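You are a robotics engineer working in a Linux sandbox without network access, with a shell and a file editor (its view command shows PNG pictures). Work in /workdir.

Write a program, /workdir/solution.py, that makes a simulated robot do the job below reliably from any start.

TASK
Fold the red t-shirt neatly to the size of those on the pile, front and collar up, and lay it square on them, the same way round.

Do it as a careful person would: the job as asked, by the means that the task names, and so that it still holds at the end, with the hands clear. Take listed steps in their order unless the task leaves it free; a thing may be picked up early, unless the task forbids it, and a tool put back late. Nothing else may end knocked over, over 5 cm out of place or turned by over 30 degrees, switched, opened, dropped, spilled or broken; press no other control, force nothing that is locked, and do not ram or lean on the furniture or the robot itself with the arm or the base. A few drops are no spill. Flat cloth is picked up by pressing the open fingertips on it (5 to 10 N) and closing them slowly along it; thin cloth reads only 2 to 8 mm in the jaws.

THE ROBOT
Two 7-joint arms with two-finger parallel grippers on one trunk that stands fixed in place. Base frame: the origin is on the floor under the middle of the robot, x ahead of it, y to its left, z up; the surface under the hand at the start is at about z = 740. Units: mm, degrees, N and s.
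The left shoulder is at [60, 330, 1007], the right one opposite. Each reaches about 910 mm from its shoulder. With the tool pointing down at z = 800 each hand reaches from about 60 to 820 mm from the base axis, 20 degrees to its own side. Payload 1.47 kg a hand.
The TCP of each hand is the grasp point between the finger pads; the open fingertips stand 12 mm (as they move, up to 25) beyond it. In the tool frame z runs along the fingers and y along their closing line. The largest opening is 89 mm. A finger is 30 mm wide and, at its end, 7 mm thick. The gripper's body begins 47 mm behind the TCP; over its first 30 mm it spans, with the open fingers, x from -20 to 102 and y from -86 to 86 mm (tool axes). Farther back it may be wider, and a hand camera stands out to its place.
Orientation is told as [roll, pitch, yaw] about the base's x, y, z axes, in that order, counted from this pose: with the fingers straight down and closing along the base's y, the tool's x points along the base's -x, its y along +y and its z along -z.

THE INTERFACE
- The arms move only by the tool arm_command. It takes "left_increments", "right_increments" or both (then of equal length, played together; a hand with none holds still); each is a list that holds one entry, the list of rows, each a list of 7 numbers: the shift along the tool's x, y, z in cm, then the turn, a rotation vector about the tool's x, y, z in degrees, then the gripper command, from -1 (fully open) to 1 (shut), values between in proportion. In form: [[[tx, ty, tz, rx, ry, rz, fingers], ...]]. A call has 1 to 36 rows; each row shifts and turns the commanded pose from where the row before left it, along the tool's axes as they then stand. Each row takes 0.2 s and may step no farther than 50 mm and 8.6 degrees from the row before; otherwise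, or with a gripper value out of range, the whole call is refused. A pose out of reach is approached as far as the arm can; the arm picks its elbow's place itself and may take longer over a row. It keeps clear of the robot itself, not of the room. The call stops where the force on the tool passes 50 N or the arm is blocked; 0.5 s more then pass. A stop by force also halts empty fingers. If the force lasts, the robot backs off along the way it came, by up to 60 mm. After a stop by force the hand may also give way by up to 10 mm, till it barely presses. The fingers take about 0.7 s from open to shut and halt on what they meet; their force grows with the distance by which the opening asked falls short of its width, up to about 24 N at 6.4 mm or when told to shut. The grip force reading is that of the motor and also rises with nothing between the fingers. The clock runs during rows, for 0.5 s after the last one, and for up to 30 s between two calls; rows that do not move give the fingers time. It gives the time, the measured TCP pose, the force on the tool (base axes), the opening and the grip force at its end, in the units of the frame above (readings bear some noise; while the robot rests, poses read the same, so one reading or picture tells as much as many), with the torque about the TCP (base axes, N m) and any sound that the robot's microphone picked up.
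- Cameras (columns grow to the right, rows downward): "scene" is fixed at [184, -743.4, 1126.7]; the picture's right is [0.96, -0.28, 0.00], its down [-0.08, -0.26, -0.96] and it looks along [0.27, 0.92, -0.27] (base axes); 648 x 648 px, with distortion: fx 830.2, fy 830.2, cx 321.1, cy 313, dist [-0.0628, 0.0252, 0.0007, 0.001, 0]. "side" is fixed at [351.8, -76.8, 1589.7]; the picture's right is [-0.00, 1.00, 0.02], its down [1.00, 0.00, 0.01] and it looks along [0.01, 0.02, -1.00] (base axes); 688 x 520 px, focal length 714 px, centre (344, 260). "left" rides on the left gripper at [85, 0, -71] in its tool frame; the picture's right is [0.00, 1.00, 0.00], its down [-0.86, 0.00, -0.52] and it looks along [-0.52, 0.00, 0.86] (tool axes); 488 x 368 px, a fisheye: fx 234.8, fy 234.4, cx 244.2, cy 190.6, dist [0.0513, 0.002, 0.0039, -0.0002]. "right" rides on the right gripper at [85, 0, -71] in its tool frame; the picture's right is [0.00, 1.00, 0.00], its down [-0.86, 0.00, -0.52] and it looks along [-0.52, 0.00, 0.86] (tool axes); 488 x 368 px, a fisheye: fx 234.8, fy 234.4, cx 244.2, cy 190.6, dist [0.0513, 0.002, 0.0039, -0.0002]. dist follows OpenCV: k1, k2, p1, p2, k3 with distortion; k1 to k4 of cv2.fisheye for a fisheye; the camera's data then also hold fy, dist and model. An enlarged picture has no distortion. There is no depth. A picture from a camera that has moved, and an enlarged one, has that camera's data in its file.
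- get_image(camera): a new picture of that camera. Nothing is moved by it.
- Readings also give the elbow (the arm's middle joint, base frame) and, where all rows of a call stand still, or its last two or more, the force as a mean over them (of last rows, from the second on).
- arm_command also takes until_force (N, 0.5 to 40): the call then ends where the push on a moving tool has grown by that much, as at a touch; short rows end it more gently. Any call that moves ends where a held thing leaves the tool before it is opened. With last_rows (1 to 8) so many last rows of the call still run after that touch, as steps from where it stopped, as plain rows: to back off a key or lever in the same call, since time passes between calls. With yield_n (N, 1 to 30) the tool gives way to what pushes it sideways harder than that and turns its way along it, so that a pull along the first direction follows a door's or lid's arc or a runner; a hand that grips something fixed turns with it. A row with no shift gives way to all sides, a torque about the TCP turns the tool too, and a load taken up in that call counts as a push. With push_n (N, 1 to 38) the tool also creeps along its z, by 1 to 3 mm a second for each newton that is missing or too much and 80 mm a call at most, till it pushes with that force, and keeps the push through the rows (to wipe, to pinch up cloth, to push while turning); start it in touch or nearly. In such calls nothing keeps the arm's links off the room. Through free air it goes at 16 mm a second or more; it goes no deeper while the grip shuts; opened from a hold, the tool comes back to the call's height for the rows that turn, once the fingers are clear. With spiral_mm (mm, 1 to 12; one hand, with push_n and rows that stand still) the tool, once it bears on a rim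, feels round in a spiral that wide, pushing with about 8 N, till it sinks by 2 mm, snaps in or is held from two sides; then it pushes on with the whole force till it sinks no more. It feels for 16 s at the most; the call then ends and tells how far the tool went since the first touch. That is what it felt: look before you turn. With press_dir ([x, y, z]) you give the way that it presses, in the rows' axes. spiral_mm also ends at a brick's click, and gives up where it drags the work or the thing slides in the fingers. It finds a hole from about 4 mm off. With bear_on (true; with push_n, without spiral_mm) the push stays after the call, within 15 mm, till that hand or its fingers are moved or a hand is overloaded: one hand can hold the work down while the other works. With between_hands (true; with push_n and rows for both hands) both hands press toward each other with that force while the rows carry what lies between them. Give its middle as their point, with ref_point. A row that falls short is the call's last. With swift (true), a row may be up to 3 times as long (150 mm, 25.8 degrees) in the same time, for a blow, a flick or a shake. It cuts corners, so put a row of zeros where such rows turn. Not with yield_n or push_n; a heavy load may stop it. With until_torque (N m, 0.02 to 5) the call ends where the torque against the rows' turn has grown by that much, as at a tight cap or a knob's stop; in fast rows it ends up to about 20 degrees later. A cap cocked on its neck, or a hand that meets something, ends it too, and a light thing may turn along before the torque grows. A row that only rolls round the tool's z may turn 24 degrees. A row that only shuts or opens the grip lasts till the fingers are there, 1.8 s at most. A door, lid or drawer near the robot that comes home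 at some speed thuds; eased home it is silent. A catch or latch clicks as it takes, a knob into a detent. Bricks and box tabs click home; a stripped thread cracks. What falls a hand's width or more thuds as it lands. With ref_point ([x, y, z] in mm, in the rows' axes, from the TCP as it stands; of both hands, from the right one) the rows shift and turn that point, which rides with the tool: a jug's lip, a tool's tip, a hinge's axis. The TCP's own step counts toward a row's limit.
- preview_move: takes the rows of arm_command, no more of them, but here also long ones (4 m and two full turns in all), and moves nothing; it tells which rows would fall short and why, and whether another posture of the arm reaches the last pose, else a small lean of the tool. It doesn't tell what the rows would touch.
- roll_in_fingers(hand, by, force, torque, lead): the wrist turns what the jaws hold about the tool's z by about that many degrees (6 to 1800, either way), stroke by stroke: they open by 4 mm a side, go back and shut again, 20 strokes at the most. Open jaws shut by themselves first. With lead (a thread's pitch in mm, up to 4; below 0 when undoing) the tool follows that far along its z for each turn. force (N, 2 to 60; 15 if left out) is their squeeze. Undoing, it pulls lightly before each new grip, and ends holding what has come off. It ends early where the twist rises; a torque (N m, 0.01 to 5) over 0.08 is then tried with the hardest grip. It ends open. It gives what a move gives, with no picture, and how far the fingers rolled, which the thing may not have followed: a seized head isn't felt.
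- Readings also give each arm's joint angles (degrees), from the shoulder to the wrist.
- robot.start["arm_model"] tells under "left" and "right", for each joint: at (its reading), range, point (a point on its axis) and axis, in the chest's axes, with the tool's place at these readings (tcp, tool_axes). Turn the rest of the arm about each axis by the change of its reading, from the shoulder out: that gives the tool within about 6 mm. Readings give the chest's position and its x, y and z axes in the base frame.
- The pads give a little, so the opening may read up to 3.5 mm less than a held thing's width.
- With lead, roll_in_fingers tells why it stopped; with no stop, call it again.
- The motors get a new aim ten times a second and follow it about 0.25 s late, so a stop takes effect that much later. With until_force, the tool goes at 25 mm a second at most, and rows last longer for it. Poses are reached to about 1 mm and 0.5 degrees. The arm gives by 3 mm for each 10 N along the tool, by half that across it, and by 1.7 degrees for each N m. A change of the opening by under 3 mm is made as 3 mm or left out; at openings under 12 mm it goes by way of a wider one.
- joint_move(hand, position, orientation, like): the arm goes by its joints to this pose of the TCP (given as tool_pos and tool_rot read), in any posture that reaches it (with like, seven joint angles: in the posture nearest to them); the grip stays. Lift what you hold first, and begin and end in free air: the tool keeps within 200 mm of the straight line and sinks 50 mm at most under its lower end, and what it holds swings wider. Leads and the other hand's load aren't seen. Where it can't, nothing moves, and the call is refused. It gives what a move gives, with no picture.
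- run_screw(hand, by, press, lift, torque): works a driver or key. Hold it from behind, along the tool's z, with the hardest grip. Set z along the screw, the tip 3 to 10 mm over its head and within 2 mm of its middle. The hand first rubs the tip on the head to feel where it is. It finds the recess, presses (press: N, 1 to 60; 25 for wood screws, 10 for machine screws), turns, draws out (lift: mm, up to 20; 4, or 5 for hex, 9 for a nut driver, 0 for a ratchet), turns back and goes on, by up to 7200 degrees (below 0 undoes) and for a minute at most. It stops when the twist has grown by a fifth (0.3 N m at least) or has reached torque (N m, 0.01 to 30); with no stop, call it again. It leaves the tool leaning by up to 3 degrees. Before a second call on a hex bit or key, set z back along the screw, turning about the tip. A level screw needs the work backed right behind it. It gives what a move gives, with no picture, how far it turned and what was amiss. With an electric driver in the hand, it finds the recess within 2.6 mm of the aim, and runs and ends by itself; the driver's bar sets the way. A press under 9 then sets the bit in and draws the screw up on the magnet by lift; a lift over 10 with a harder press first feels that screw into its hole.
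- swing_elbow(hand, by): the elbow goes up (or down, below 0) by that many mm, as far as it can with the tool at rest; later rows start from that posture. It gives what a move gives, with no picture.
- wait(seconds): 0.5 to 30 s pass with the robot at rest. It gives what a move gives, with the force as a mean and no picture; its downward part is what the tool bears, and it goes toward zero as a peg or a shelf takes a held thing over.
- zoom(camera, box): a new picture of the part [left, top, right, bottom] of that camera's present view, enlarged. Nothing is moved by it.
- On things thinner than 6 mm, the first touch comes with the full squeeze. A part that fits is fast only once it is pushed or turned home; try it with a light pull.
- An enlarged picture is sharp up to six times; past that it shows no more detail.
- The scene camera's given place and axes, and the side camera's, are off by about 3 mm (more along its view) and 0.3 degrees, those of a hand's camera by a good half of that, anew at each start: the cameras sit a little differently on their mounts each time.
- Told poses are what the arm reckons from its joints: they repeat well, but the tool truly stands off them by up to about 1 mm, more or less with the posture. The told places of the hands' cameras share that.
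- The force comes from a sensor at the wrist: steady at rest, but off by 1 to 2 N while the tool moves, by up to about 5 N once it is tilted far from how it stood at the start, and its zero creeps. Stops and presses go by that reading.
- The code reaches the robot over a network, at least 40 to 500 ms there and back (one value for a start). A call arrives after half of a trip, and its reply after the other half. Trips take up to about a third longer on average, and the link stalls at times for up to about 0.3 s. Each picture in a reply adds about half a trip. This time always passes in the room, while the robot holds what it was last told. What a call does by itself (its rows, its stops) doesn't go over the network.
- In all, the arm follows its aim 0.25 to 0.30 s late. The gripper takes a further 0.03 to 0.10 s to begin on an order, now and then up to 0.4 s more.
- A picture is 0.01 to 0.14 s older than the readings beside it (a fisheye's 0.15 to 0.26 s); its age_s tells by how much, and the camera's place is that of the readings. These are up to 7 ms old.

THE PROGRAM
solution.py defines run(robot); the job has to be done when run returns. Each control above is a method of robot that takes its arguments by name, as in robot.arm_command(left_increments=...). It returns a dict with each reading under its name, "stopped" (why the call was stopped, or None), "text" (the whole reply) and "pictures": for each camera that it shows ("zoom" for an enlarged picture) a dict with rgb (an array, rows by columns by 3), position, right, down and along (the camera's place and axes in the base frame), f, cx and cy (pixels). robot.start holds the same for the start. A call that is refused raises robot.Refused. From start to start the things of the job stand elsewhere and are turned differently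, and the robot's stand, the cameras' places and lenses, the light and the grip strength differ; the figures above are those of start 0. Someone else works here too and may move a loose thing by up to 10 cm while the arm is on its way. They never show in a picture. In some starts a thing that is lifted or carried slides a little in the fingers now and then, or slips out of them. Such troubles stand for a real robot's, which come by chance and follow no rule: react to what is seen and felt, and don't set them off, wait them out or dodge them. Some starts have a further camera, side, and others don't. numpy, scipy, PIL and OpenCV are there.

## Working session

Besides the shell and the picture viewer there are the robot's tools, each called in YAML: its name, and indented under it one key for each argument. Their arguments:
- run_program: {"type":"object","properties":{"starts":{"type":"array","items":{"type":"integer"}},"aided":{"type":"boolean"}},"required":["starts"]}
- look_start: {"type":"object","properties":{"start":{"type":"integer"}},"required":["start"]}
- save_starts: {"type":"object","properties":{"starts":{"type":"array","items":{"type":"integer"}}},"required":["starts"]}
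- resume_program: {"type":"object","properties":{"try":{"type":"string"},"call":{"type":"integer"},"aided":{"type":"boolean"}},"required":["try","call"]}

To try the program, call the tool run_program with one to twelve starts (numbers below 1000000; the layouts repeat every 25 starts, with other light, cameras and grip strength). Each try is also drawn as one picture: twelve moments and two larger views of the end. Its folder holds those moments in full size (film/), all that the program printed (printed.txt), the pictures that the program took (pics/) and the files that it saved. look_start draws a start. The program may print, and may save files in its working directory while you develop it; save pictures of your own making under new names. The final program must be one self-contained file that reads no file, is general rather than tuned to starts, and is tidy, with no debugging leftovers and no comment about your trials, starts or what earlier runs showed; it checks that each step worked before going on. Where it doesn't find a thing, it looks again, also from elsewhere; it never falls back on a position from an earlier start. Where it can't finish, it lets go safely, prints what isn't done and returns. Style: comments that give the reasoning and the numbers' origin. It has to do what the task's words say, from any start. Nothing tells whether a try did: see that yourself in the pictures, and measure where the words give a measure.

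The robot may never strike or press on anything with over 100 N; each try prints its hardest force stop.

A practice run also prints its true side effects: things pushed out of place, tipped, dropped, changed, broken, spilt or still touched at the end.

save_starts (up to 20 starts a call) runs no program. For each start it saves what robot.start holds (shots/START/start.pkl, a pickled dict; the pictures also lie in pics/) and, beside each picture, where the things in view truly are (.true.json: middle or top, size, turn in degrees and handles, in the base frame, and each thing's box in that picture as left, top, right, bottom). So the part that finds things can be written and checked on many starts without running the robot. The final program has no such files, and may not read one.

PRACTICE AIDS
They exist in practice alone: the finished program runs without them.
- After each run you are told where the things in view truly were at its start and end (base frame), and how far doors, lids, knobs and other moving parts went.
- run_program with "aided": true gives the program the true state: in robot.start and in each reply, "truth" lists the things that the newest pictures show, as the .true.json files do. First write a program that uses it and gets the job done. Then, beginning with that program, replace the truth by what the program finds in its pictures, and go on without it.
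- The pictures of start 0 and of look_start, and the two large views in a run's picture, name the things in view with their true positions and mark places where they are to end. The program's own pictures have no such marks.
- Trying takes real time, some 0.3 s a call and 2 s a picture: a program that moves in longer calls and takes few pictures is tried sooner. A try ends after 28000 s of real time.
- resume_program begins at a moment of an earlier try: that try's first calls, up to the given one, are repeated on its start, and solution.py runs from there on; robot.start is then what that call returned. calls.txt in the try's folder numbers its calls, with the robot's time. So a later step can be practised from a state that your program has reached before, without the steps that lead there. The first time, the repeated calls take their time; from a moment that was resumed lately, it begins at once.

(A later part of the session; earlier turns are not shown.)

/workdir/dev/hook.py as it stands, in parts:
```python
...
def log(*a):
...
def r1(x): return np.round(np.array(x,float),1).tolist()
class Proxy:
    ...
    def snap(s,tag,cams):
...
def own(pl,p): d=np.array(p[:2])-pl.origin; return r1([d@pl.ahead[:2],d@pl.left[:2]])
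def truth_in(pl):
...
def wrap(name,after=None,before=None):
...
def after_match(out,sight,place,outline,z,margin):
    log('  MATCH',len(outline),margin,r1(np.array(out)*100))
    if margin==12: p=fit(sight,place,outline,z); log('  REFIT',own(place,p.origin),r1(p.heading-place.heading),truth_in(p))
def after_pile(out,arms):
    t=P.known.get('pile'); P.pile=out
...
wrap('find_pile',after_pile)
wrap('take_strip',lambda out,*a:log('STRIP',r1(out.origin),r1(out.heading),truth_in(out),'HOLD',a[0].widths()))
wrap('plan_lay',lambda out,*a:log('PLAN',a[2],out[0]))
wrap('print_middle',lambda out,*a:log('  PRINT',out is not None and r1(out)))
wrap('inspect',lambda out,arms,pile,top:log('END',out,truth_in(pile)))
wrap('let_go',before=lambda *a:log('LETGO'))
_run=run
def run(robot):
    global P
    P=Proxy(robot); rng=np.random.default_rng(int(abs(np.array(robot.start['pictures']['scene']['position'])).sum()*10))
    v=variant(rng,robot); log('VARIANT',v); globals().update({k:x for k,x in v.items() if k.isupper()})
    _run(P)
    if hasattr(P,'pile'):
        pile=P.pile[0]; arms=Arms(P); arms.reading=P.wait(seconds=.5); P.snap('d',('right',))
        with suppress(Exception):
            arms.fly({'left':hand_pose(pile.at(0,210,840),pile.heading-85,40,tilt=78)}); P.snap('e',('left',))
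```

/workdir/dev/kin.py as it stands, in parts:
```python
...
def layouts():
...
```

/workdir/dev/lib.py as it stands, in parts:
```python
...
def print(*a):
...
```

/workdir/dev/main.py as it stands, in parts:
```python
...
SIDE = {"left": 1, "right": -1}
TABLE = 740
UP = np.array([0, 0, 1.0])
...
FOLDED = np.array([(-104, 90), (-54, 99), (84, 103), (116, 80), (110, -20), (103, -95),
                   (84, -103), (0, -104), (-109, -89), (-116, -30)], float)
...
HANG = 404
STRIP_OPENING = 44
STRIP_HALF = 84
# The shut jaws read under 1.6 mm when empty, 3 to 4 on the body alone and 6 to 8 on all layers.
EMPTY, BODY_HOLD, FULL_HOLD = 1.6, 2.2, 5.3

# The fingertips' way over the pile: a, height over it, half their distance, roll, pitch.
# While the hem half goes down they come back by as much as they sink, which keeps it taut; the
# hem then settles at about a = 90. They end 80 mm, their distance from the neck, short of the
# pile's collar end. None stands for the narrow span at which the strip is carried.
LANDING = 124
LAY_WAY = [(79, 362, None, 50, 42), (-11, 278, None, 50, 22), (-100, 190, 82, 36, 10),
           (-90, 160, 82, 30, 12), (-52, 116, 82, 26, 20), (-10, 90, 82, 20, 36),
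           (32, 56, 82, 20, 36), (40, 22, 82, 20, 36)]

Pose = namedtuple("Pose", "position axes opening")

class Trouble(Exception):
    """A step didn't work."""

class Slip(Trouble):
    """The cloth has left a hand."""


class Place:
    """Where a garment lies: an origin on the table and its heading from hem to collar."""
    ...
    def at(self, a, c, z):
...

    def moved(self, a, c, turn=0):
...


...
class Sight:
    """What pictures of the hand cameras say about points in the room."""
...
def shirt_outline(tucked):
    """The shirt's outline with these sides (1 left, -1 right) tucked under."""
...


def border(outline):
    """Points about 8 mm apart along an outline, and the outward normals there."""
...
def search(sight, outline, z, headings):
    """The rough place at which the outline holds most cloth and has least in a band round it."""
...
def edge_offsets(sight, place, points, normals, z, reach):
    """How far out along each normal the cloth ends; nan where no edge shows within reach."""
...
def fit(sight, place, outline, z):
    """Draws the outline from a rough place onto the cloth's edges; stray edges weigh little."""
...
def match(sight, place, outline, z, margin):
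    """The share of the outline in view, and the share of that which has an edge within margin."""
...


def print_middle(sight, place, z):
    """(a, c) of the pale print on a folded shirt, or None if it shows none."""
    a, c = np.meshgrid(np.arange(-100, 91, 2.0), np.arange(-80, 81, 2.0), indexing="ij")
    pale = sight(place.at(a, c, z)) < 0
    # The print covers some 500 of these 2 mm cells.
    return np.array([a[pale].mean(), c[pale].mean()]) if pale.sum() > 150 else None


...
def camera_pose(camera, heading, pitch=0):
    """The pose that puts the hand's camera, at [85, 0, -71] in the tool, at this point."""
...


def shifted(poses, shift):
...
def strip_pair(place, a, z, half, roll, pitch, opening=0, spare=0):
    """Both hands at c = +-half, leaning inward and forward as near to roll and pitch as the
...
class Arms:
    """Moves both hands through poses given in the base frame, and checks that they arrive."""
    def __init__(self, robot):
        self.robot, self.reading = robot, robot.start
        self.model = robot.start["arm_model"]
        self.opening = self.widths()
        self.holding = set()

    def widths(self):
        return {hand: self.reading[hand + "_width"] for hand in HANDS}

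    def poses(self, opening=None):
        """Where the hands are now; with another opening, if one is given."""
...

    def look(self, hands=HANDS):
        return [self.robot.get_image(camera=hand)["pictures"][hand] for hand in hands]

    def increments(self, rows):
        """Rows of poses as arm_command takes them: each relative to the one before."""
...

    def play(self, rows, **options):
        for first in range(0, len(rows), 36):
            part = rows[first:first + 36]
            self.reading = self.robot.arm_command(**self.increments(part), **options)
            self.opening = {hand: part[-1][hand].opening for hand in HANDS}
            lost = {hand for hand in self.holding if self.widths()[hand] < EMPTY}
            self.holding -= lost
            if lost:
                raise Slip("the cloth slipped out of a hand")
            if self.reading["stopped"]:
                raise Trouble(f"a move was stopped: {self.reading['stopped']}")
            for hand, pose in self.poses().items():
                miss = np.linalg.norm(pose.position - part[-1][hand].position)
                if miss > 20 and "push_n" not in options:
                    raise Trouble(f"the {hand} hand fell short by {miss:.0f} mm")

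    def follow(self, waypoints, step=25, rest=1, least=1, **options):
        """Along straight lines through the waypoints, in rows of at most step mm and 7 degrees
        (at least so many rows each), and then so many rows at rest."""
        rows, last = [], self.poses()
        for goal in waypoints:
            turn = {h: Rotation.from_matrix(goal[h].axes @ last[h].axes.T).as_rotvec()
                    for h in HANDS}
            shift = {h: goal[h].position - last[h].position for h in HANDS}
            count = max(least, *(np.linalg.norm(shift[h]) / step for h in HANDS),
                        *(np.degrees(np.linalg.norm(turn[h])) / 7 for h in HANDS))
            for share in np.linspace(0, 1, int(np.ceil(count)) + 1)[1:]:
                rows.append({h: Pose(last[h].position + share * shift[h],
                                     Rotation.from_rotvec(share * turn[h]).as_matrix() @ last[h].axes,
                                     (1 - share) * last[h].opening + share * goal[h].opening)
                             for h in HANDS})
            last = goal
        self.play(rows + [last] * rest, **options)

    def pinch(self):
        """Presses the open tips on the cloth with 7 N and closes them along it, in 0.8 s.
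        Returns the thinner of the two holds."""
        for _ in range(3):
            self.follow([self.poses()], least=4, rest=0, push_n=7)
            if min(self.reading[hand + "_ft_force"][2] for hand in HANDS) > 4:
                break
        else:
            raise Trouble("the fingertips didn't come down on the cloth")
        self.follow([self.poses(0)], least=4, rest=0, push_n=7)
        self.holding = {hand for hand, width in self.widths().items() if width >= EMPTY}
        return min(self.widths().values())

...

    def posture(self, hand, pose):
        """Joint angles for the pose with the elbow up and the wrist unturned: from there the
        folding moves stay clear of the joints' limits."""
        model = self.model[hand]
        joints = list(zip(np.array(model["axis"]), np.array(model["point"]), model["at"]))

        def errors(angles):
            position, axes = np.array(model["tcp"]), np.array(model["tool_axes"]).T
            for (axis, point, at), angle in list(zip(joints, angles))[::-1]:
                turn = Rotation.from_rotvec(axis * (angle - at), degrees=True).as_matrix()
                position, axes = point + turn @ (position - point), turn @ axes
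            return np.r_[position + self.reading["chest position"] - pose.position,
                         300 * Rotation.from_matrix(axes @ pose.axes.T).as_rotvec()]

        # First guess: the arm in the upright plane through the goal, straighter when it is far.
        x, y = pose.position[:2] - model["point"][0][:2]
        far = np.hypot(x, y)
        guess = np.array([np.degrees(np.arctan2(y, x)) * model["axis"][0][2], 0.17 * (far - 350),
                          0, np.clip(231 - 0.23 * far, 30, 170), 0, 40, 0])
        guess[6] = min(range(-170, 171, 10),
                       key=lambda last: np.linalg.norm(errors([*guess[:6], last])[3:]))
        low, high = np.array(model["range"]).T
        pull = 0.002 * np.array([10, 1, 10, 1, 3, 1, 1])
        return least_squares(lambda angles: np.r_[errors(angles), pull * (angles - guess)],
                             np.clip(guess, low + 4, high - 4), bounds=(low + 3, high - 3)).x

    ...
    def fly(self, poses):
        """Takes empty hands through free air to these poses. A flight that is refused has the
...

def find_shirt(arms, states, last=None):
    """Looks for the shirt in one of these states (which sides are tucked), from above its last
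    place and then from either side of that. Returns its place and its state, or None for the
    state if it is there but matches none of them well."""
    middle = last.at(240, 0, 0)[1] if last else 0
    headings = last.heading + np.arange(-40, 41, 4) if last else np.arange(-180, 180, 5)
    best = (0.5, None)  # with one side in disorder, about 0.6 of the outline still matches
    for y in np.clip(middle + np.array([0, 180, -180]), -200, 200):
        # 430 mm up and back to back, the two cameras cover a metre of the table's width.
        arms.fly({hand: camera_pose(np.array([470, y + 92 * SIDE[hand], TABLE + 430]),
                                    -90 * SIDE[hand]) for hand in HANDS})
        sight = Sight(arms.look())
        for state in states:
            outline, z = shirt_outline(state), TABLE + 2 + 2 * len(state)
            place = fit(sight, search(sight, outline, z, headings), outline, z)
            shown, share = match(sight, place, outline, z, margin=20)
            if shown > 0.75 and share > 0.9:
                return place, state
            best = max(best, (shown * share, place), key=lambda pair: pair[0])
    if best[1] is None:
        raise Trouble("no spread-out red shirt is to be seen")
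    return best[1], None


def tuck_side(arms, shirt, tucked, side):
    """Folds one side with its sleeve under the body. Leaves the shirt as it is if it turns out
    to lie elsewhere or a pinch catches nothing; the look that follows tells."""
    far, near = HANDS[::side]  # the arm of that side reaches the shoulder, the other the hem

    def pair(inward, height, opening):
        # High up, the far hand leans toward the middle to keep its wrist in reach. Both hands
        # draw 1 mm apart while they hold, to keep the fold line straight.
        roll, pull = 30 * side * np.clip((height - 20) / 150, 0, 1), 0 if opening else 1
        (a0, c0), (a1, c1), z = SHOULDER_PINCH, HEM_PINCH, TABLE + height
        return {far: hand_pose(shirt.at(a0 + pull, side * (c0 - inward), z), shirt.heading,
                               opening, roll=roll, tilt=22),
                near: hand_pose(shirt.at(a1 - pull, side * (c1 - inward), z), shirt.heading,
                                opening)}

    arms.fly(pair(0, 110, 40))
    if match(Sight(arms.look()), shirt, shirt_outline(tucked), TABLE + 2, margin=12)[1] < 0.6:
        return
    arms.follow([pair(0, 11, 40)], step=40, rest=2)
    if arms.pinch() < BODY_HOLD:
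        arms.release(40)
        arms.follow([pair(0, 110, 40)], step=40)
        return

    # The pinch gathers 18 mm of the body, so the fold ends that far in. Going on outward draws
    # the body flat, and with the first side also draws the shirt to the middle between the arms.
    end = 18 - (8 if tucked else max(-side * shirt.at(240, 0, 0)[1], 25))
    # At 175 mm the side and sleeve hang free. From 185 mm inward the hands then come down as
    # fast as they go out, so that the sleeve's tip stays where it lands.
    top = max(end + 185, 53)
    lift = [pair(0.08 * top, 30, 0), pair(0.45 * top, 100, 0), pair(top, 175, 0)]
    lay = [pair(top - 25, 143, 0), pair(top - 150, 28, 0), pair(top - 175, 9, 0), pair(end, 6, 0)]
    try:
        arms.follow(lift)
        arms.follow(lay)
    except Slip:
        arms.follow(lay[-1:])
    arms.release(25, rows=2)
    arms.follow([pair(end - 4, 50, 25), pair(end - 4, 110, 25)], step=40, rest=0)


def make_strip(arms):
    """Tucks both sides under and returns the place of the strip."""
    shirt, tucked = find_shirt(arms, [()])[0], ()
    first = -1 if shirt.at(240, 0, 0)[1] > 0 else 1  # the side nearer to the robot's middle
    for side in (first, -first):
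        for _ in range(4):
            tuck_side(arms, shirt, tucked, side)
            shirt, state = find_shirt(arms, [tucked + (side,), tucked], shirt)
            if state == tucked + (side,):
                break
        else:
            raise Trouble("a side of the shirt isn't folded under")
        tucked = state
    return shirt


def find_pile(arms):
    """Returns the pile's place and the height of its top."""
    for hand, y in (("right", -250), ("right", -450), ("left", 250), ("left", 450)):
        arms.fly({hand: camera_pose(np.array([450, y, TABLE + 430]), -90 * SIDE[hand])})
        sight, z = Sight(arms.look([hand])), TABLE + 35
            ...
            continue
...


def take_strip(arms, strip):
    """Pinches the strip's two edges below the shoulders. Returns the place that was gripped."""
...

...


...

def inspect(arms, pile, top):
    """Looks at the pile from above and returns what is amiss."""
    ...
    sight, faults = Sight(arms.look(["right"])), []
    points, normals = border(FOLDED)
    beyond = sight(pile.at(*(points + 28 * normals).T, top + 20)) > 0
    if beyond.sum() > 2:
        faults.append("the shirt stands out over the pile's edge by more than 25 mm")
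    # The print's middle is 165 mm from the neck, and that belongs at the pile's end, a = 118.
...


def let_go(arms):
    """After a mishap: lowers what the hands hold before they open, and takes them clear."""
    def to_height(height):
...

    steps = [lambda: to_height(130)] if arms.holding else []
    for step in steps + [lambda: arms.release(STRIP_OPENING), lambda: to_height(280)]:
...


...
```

```bash
cd /workdir && cp dev/main.py dev/main20.py && python - <<'EOF'
s=open('dev/main.py').read()
def rep(a,b):
    global s
    assert s.count(a)==1,(s.count(a),a); s=s.replace(a,b)
rep('''class Slip(Trouble):
    """The cloth has left a hand."""


''','')
rep('''        self.opening = self.widths()
        self.holding = set()

    def widths(self):
        return {hand: self.reading[hand + "_width"] for hand in HANDS}
''','''        self.opening = {hand: self.reading[hand + "_width"] for hand in HANDS}

    def hold(self):
        """The thinner of the two jaws' readings."""
        return min(self.reading[hand + "_width"] for hand in HANDS)
''')
rep('''    def look(self, hands=HANDS):
''','''    def look(self, hands=HANDS):
        self.reading = self.robot.wait(seconds=0.5)  # a picture is older than its pose
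''')
a=s.index('    def play(self'); b=s.index('    def follow(self')
s=s[:a]+'''    def play(self, rows, **options):
        """Runs the rows. If the cloth slips from a hand they go on, as hold() tells of that."""
        while rows:
            part = rows[:36]
            self.reading = self.robot.arm_command(**self.increments(part), **options)
            self.opening = {hand: part[-1][hand].opening for hand in HANDS}
            stopped, now = self.reading["stopped"], self.poses()
            misses = [max(np.linalg.norm(now[hand].position - row[hand].position)
                          for hand in HANDS) for row in part]
            if stopped and "left the tool" not in stopped:
                raise Trouble(f"a move was stopped: {stopped}")
            if not stopped and misses[-1] > 20 and "push_n" not in options:
                raise Trouble(f"a hand fell short by {misses[-1]:.0f} mm")
            rows = rows[np.argmin(misses) + 1 if stopped else len(part):]

'''+s[b:]
a=s.index('    def pinch(self'); b=s.index('    def posture(self')
s=s[:a]+'''    def pinch(self, inward=np.zeros(3)):
        """Presses the open tips on the cloth with 7 N and closes them along it, while the left
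        hand shifts by inward and the right one the opposite way."""
        for _ in range(4):
            self.follow([self.poses()], least=4, rest=0, push_n=7)
            if min(self.reading[hand + "_ft_force"][2] for hand in HANDS) > 4:
                break
        else:
            raise Trouble("the fingertips didn't come down on the cloth")
        shut = {hand: pose._replace(position=pose.position + SIDE[hand] * inward)
                for hand, pose in self.poses(0).items()}
        self.follow([shut], least=4, rest=0, push_n=7)

    def release(self, opening, rows=4):
        """Opens in place. While the tips touch, that spreads the gathered cloth out again."""
        self.follow([self.poses(opening)], least=rows)

'''+s[b:]
a=s.index('def find_shirt'); b=s.index('def tuck_side')
s=s[:a]+'''def find_shirt(arms, last):
    """Looks for the shirt from above its last place, then from either side of that. Returns
    its place and the sides that are tucked under, with nothing of them showing."""
    middle = last.at(240, 0, 0)[1] if last else 0
    headings = last.heading + np.arange(-40, 41, 4) if last else np.arange(-180, 180, 5)
    best_score, found = 0.5, None  # with one side in disorder, 0.6 of the outline still matches
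    for y in np.clip(middle + np.array([0, 180, -180]), -200, 200):
        # 430 mm up and back to back, the two cameras cover a metre of the table's width.
        arms.fly({hand: camera_pose(np.array([470, y + 92 * SIDE[hand], TABLE + 430]),
                                    -90 * SIDE[hand]) for hand in HANDS})
        sight = Sight(arms.look())
        for state in ((), (1,), (-1,), (1, -1)):
            outline, z = shirt_outline(state), TABLE + 2 + 2 * len(state)
            shirt = fit(sight, search(sight, outline, z, headings), outline, z)
            score = np.prod(match(sight, shirt, outline, z, margin=20))
            if score > best_score:
                out = sticking_out(sight, shirt, shirt_outline((1, -1)), z, margin=22)
                tucked = tuple(side for side in (1, -1) if (side * out[:, 1] > 0).sum() < 3)
                best_score, found = score, (shirt, tucked)
        if best_score > 0.8:
            break
    if found is None:
        raise Trouble("no spread-out red shirt is to be seen")
    return found


'''+s[b:]
rep('''def print_middle(''','''def sticking_out(sight, place, outline, z, margin):
    """The points of the outline beyond which there is still cloth at that distance."""
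    points, normals = border(outline)
    return points[sight(place.at(*(points + margin * normals).T, z)) > 0]


def print_middle(''')
rep('''def tuck_side(arms, shirt, tucked, side):
    """Folds one side with its sleeve under the body. Leaves the shirt as it is if it turns out
    to lie elsewhere or a pinch catches nothing; the look that follows tells."""
''','''def tuck_side(arms, shirt, tucked):
    """Folds one more side with its sleeve under the body. Leaves the shirt as it is if it turns
    out to lie elsewhere or a pinch catches nothing; the look that follows tells."""
    off_middle = shirt.at(240, 0, 0)[1]
    side = -tucked[0] if tucked else -1 if off_middle > 0 else 1  # first the one nearer the middle
''')
rep('''    if match(Sight(arms.look()), shirt, shirt_outline(tucked), TABLE + 2, margin=12)[1] < 0.6:
        return
    arms.follow([pair(0, 11, 40)], step=40, rest=2)
    if arms.pinch() < BODY_HOLD:
''','''    sight, outline = Sight(arms.look()), shirt_outline(tucked)
    expected, shirt = shirt, fit(sight, shirt, outline, TABLE + 2)
    if (np.linalg.norm(shirt.at(240, 0, 0) - expected.at(240, 0, 0)) > 15
            or match(sight, shirt, outline, TABLE + 2, margin=12)[1] < 0.5):
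        return
    arms.follow([pair(0, 11, 40)], step=40, rest=2)
    arms.pinch()
    if arms.hold() < BODY_HOLD:
''')
rep("max(-side * shirt.at(240, 0, 0)[1], 25))","max(abs(off_middle), 25))")
rep('''    try:
        arms.follow(lift)
        arms.follow(lay)
    except Slip:
        arms.follow(lay[-1:])
''','''    arms.follow(lift)
    arms.follow(lay)
''')
a=s.index('def make_strip'); b=s.index('def find_pile')
s=s[:a]+s[b:]
a=s.index('def take_strip'); b=s.index('def inspect')
s=s[:a]+'''def take_strip(arms, strip, least_hold):
    """Pinches the strip's two edges below the shoulders and lifts it till it hangs free.
    Returns whether both hands hold it well; if not, it lies on the table and they are clear."""
    def pair(a, height, half, roll=0, pitch=0, opening=0):
        return strip_pair(strip, a, TABLE + height, half, roll, pitch, opening)[0]

    arms.fly(pair(HANG, 110, 100))
    sight, z = Sight(arms.look()), TABLE + 6
    points = np.array([(HANG + a, 107 * side) for side in (1, -1) for a in (-15, 0, 15)]
                      + [(484, c) for c in (-15, 0, 15)], float)
    normals = np.repeat([(0, 1), (0, -1), (1, 0)], 3, axis=0)
    edges = edge_offsets(sight, strip, points, normals, z, reach=25).reshape(3, 3)
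    if np.isnan(edges).any() or match(sight, strip, shirt_outline((1, -1)), z, 20)[1] < 0.7:
        return False
    left, right, neck = np.median(edges, axis=1)
    strip = strip.moved(neck, (left - right) / 2)
    half = STRIP_HALF + (left + right) / 2
    arms.follow([pair(HANG, height, half, opening=STRIP_OPENING) for height in (50, 17)],
                step=40, rest=2)
    arms.pinch(inward=-PINCH_INWARD * strip.left)
    # A thin hold lacks the tucked layers, which would fall out and bunch under the shoulder.
    if arms.hold() > least_hold + 1.5:
        down = arms.poses()
        arms.follow([pair(HANG - 5, 45, LIFT_HALF, 14, 10)])
        if arms.hold() > least_hold:
            # Close together, the hands can't pull the cloth out of each other's jaws, and they
            # can lean inward and forward for reach.
            arms.follow([pair(HANG - 50, 160, LIFT_HALF, 36, 36),
                         pair(HANG - 100, HANG + 80, 32, 50, 50)])
            if arms.hold() > least_hold:
                return True
            put_back(arms, strip)
            return False
        arms.follow([down])
    arms.release(STRIP_OPENING)
    arms.follow([shifted(arms.poses(), 100 * UP)], step=40)
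    return False


def set_down(arms, place, a, z):
    """Lays the shoulders forward, with the fingertips ending at (a, z), and lets go."""
    arms.follow([strip_pair(place, a + short, z + height, LAY_HALF, 20, 36)[0]
                 for short, height in LAST_WAY])
    arms.release(SPREAD_OPENING)
    # The fingers leave along their own line, so as not to lift the shoulders.
    back = {hand: pose._replace(position=pose.position - 55 * pose.axes[:, 2])
            for hand, pose in arms.poses().items()}
    clear = strip_pair(place, a - 30, z + 130, 122, 30, 20, SPREAD_OPENING)[0]
    arms.follow([back, clear], step=40, rest=0)


def put_back(arms, strip):
    """Lays the hanging strip out on the table again, hem first, and drags it 30 mm straight."""
    arms.follow([strip_pair(strip, 0, TABLE + HANG + 40, 32, 50, 10)[0]], rest=6)
    arms.follow([strip_pair(strip, 0, TABLE + HANG - 20, 32, 50, 10)[0],
                 strip_pair(strip, 270, TABLE + 190, LAY_HALF, 36, 20)[0]])
    set_down(arms, strip, HANG + 30, TABLE + 8)


def plan_lay(arms, pile, top):
    """Returns the pair of poses from which the pile is seen past the hanging strip, the pair
    at which the hem is set down, its a, and the way on from there."""
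    for spare in (0, 20, 45, -20):
        def pair(a, height, half, roll, pitch):
            return strip_pair(pile, a, top + height, half, roll, pitch, spare=spare)

        # The left hand works far across the body; a wider span brings it nearer its shoulder.
        for half in (32, 42, 50):
            front = next((a for a in range(LANDING, -60, -5)
                          if pair(a, HANG + 15, half, 50, 50)[1]), -60)
            if front >= LANDING - 10:
                break
        viewpoint = pair(-135, HANG + 40, half, 44, 16)[0]
        landing = pair(front, HANG + 15, half, 50, 50)[0]
        way = [pair(a, height, LAY_HALF if height < 200 else half, roll, pitch)[0]
               for a, height, roll, pitch in LAY_WAY if height < 200 or a < front - 15]
        if front > -60 and arms.reaches([viewpoint, landing, *way]):
            return viewpoint, landing, front, way
    raise Trouble("the pile is out of reach")


def carry_to_pile(arms, pile, top):
    """Brings the hanging strip to the pile's near end and looks at the pile once more. Returns
    its place, which is another one if it has been moved, or None if it isn't there."""
    arms.follow([plan_lay(arms, pile, top)[0]])
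    sight, z = Sight(arms.look()), top - 6
    for place in (pile, search(sight, FOLDED, z, pile.heading + np.arange(-40, 41, 4))):
        now = fit(sight, place, FOLDED, z)
        shown, share = match(sight, now, FOLDED, z, margin=12)
        if shown > 0.5 and share > 0.6:
            # This view is slanted, so a small difference says less than the look from above.
            return pile if np.linalg.norm(now.origin - pile.origin) < 10 else now
    return None


def lay_on_pile(arms, pile, top):
    """Sets the hem down at the pile's collar end, and lays the strip back and forward again."""
    _, landing, front, way = plan_lay(arms, pile, top)
    # The hem has to land beyond a = 90. Where the hands can't get that far, a short run-up
    # swings it forward: it then lands half the run-up ahead of them.
    run_up = 0 if front >= 95 else np.clip(2 * (90 - front), 50, 140)
    arms.follow([shifted(landing, 15 * UP - max(run_up, 40) * pile.ahead)])
    # The hanging strip swings about once a second; two seconds bring it to rest.
    arms.follow([shifted(landing, -run_up * pile.ahead)], step=10, rest=10)
    if run_up:
        arms.play([shifted(landing, -share * run_up * pile.ahead) for share in (2 / 3, 1 / 3, 0)]
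                  + [shifted(landing, -drop * UP) for drop in (10, 58, 106) if front + drop < 165])
    else:
        way = [shifted(landing, -25 * UP)] + way
    arms.follow(way[:-2])
    check_hem(arms, pile, top)
    arms.follow(way[-2:], rest=0)
    set_down(arms, pile, END_A, top + END_HEIGHT)


def check_hem(arms, pile, top):
    pass


'''+s[b:]
rep('''    points, normals = border(FOLDED)
    beyond = sight(pile.at(*(points + 28 * normals).T, top + 20)) > 0
    if beyond.sum() > 2:
''','''    if len(sticking_out(sight, pile, FOLDED, top + 20, margin=28)) > 2:
''')
rep("steps = [lambda: to_height(130)] if arms.holding else []","steps = [lambda: to_height(130)] if min(arms.opening.values()) == 0 else []")
a=s.index('def run(robot)')
s=s[:a]+'''def fold_and_lay(arms):
    """Looks at the shirt and does the step that it needs next, till it lies on the pile. Three
    rounds do if all goes well. Returns the pile's place and the height of its top."""
    shirt, pinches = None, 0
    for _ in range(10):
        shirt, tucked = find_shirt(arms, shirt)
        if len(tucked) < 2:
            tuck_side(arms, shirt, tucked)
            continue
        pile, top = find_pile(arms)
        pinches += 1
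        if take_strip(arms, shirt, FULL_HOLD if pinches < 3 else BODY_HOLD):
            pile = carry_to_pile(arms, pile, top)
            if pile and arms.hold() > BODY_HOLD:
                lay_on_pile(arms, pile, top)
                return pile, top
            put_back(arms, shirt)
    raise Trouble("ten rounds didn't bring it there")


def run(robot):
    arms = Arms(robot)
    undone = "the shirt doesn't lie folded on the pile"
    try:
        pile, top = fold_and_lay(arms)
        undone = "the shirt is on the pile, but unchecked"
        faults = inspect(arms, pile, top)
    except (Trouble, robot.Refused) as trouble:
        let_go(arms)
        print(f"Not done: {undone} ({trouble}).")
        return
    if faults:
        print(f"Not done neatly: {'; '.join(faults)}.")
    else:
        print("The shirt lies folded on the pile.")
'''
rep('''STRIP_HALF = 84
# The shut jaws read under 1.6 mm when empty, 3 to 4 on the body alone and 6 to 8 on all layers.
EMPTY, BODY_HOLD, FULL_HOLD = 1.6, 2.2, 5.3''','''STRIP_HALF = 84
PINCH_INWARD = 0
LIFT_HALF = 74
LAY_HALF = 81
SPREAD_OPENING = 44
END_A, END_HEIGHT = 40, 22
LAST_WAY = [(-50, 68), (-8, 34), (0, 0)]
# The shut jaws read under 1.6 mm when empty, about 3 on the body alone and 4 to 8 on all layers.
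BODY_HOLD, FULL_HOLD = 2.0, 3.8''')
a=s.index('LAY_WAY = ['); b=s.index('Pose = namedtuple')
s=s[:a]+'''LAY_WAY = [(79, 362, 50, 42), (-11, 278, 50, 22), (-100, 190, 36, 10), (-90, 160, 30, 12),
           (-52, 116, 26, 20)]

'''+s[b:]
open('dev/main.py','w').write(s)

h=open('dev/hook.py').read()
h=h.replace("wrap('take_strip',lambda out,*a:log('STRIP',r1(out.origin),r1(out.heading),truth_in(out),'HOLD',a[0].widths()))","wrap('take_strip',lambda out,*a:log('TAKEN',out,truth_in(a[1])),lambda *a:log('STRIP'))")
h=h.replace("log('PLAN',a[2],out[0])","log('PLAN',out[2])")
h=h.replace("    if margin==12: p=fit(sight,place,outline,z); log('  REFIT',own(place,p.origin),r1(p.heading-place.heading),truth_in(p))\n","    if margin==12 and len(outline)==10: log('  PEEK',own(P.pile[0],place.origin),r1(place.heading-P.pile[0].heading))\n")
h=h.replace("wrap('let_go'","wrap('check_hem',lambda out,arms,pile,top:(P.snap('hem',HANDS),log('HEM',truth_in(pile))))\nwrap('put_back',before=lambda *a:log('PUTBACK'))\nwrap('let_go'")
open('dev/hook.py','w').write(h)
EOF
cat > tmp/k7.py <<'EOF'
import sys; sys.path.insert(0,'dev')
import main as M, numpy as np, kin, pickle, time
class A:
    def reaches(s,w): return True
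def rp(p,pl):
    d=p.axes[:,2]; return round(np.degrees(np.arcsin(abs(d@pl.left)))),round(np.degrees(np.arctan2(d@pl.ahead,-d[2])))
for i,(s,p) in enumerate(kin.layouts()):
    pl=M.Place(p[0]['centre'],p[0]['yaw']+90); t0=time.time(); v,l,f,w=M.plan_lay(A(),pl,781)
    print(i,pl.origin,pl.heading,f,round(np.linalg.norm(l['left'].position-l['right'].position)),' '.join('%d/%d/%d'%(rp(x['left'],pl)[1],rp(x['left'],pl)[0],rp(x['right'],pl)[0]) for x in [v,l]+w),M.strip_pair(pl,-135,781+444,32,44,16)[1])
for x in (204,275):
  st=M.Place((x,10),0)
  for a,z,h,r,p in ((0,444,32,50,10),(0,384,32,50,10),(270,190,81,36,20),(434,8,81,20,36),(304,484,32,50,50)):
    w,ok=M.strip_pair(st,a,740+z,h,r,p); print(x,a,z,rp(w['left'],st),rp(w['right'],st),ok)
EOF
python tmp/k7.py; python -m pyflakes dev/main.py 2>/dev/null
```

```text
0 [ 465. -513.] -7.0 -1 132 18/56/44 64/58/50 10/36/36 12/30/30 20/26/26 True
1 [ 344. -378.] 0.0 124 95 16/58/44 50/50/50 42/50/50 22/50/50 10/36/36 10/34/30 20/34/26 True
2 [ 404. -424.] 2.0 124 95 8/58/44 50/50/50 42/50/50 22/50/50 10/36/36 10/32/30 18/30/26 True
3 [ 432. -365.] -11.0 124 95 16/44/44 50/50/50 42/50/50 22/50/50 10/36/36 12/30/30 20/26/26 True
4 [ 440. -375.] 12.0 124 95 10/56/44 50/50/50 42/50/50 22/50/50 10/36/36 12/30/30 20/28/26 True
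5 [ 415. -363.] -4.0 124 95 16/44/44 50/50/50 42/50/50 22/50/50 10/36/36 12/30/30 20/26/26 True
6 [ 455. -434.] 0.0 119 97 16/46/44 66/60/50 42/50/50 22/50/50 10/36/36 12/30/30 20/26/26 True
7 [ 450. -340.] 9.0 124 95 16/44/44 50/50/50 42/50/50 22/50/50 10/36/36 12/30/30 20/26/26 True
8 [ 372. -420.] 9.0 124 95 -10/76/44 50/50/50 42/50/50 22/50/50 2/50/36 2/46/30 12/44/26 False
9 [ 423. -411.] 1.0 124 95 16/52/44 50/50/50 42/50/50 22/50/50 10/36/36 12/30/30 20/26/26 True
10 [ 546. -434.] -15.0 19 131 18/48/44 68/50/50 26/56/50 10/36/36 12/30/30 20/26/26 True
11 [ 432. -511.] 14.0 119 135 -10/64/76 68/74/50 42/56/50 22/50/50 -6/36/36 -4/32/30 6/30/26 False
12 [ 426. -341.] -14.0 124 95 16/44/44 50/50/50 42/50/50 22/50/50 10/36/36 12/30/30 20/26/26 True
13 [ 521. -482.] 10.0 29 134 18/60/44 62/70/50 22/50/50 10/36/36 12/30/30 20/28/26 True
14 [ 544. -336.] 19.0 124 95 16/44/44 50/50/50 42/50/50 22/50/50 10/36/36 12/30/30 20/26/26 True
15 [ 433. -437.] 24.0 124 95 -10/56/62 50/50/50 42/50/50 16/52/50 -10/30/36 -6/24/30 4/18/26 False
16 [ 423. -307.] 9.0 124 95 16/44/44 50/50/50 42/50/50 22/50/50 10/36/36 12/30/30 20/26/26 True
17 [ 392. -316.] 27.0 124 95 -10/76/44 50/50/50 42/50/50 22/50/50 0/44/36 4/46/30 12/42/26 False
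18 [ 414. -414.] -18.0 119 94 16/44/44 68/48/50 42/50/50 22/50/50 10/36/36 12/30/30 20/26/26 True
19 [ 344. -318.] 3.0 124 95 16/46/44 50/50/50 42/50/50 22/50/50 10/36/36 12/30/30 20/26/26 True
20 [ 375. -321.] -16.0 124 95 14/44/54 50/50/50 42/50/50 22/50/50 10/36/36 12/30/30 10/26/30 True
21 [ 374. -400.] -16.0 124 95 16/44/44 50/50/50 42/50/50 22/50/50 10/36/36 12/30/30 20/26/26 True
22 [ 361. -476.] -4.0 124 97 2/74/44 60/62/50 42/50/50 22/50/50 6/46/36 6/42/30 14/38/26 True
23 [ 479. -378.] 14.0 124 95 12/50/44 50/50/50 42/50/50 22/50/50 10/36/36 12/30/30 20/26/26 True
24 [ 508. -425.] 4.0 114 133 16/44/44 64/60/50 42/50/50 22/50/50 10/36/36 12/30/30 20/26/26 True
204 0 444 (40, -6) (44, -6) True
204 0 384 (40, -6) (44, -6) True
204 270 190 (36, 20) (36, 20) True
204 434 8 (20, 36) (20, 36) True
204 304 484 (50, 50) (50, 50) True
275 0 444 (50, 10) (50, 10) True
275 0 384 (50, 10) (50, 10) True
275 270 190 (36, 20) (36, 20) True
275 434 8 (20, 36) (20, 36) True
275 304 484 (50, 50) (50, 50) True
```

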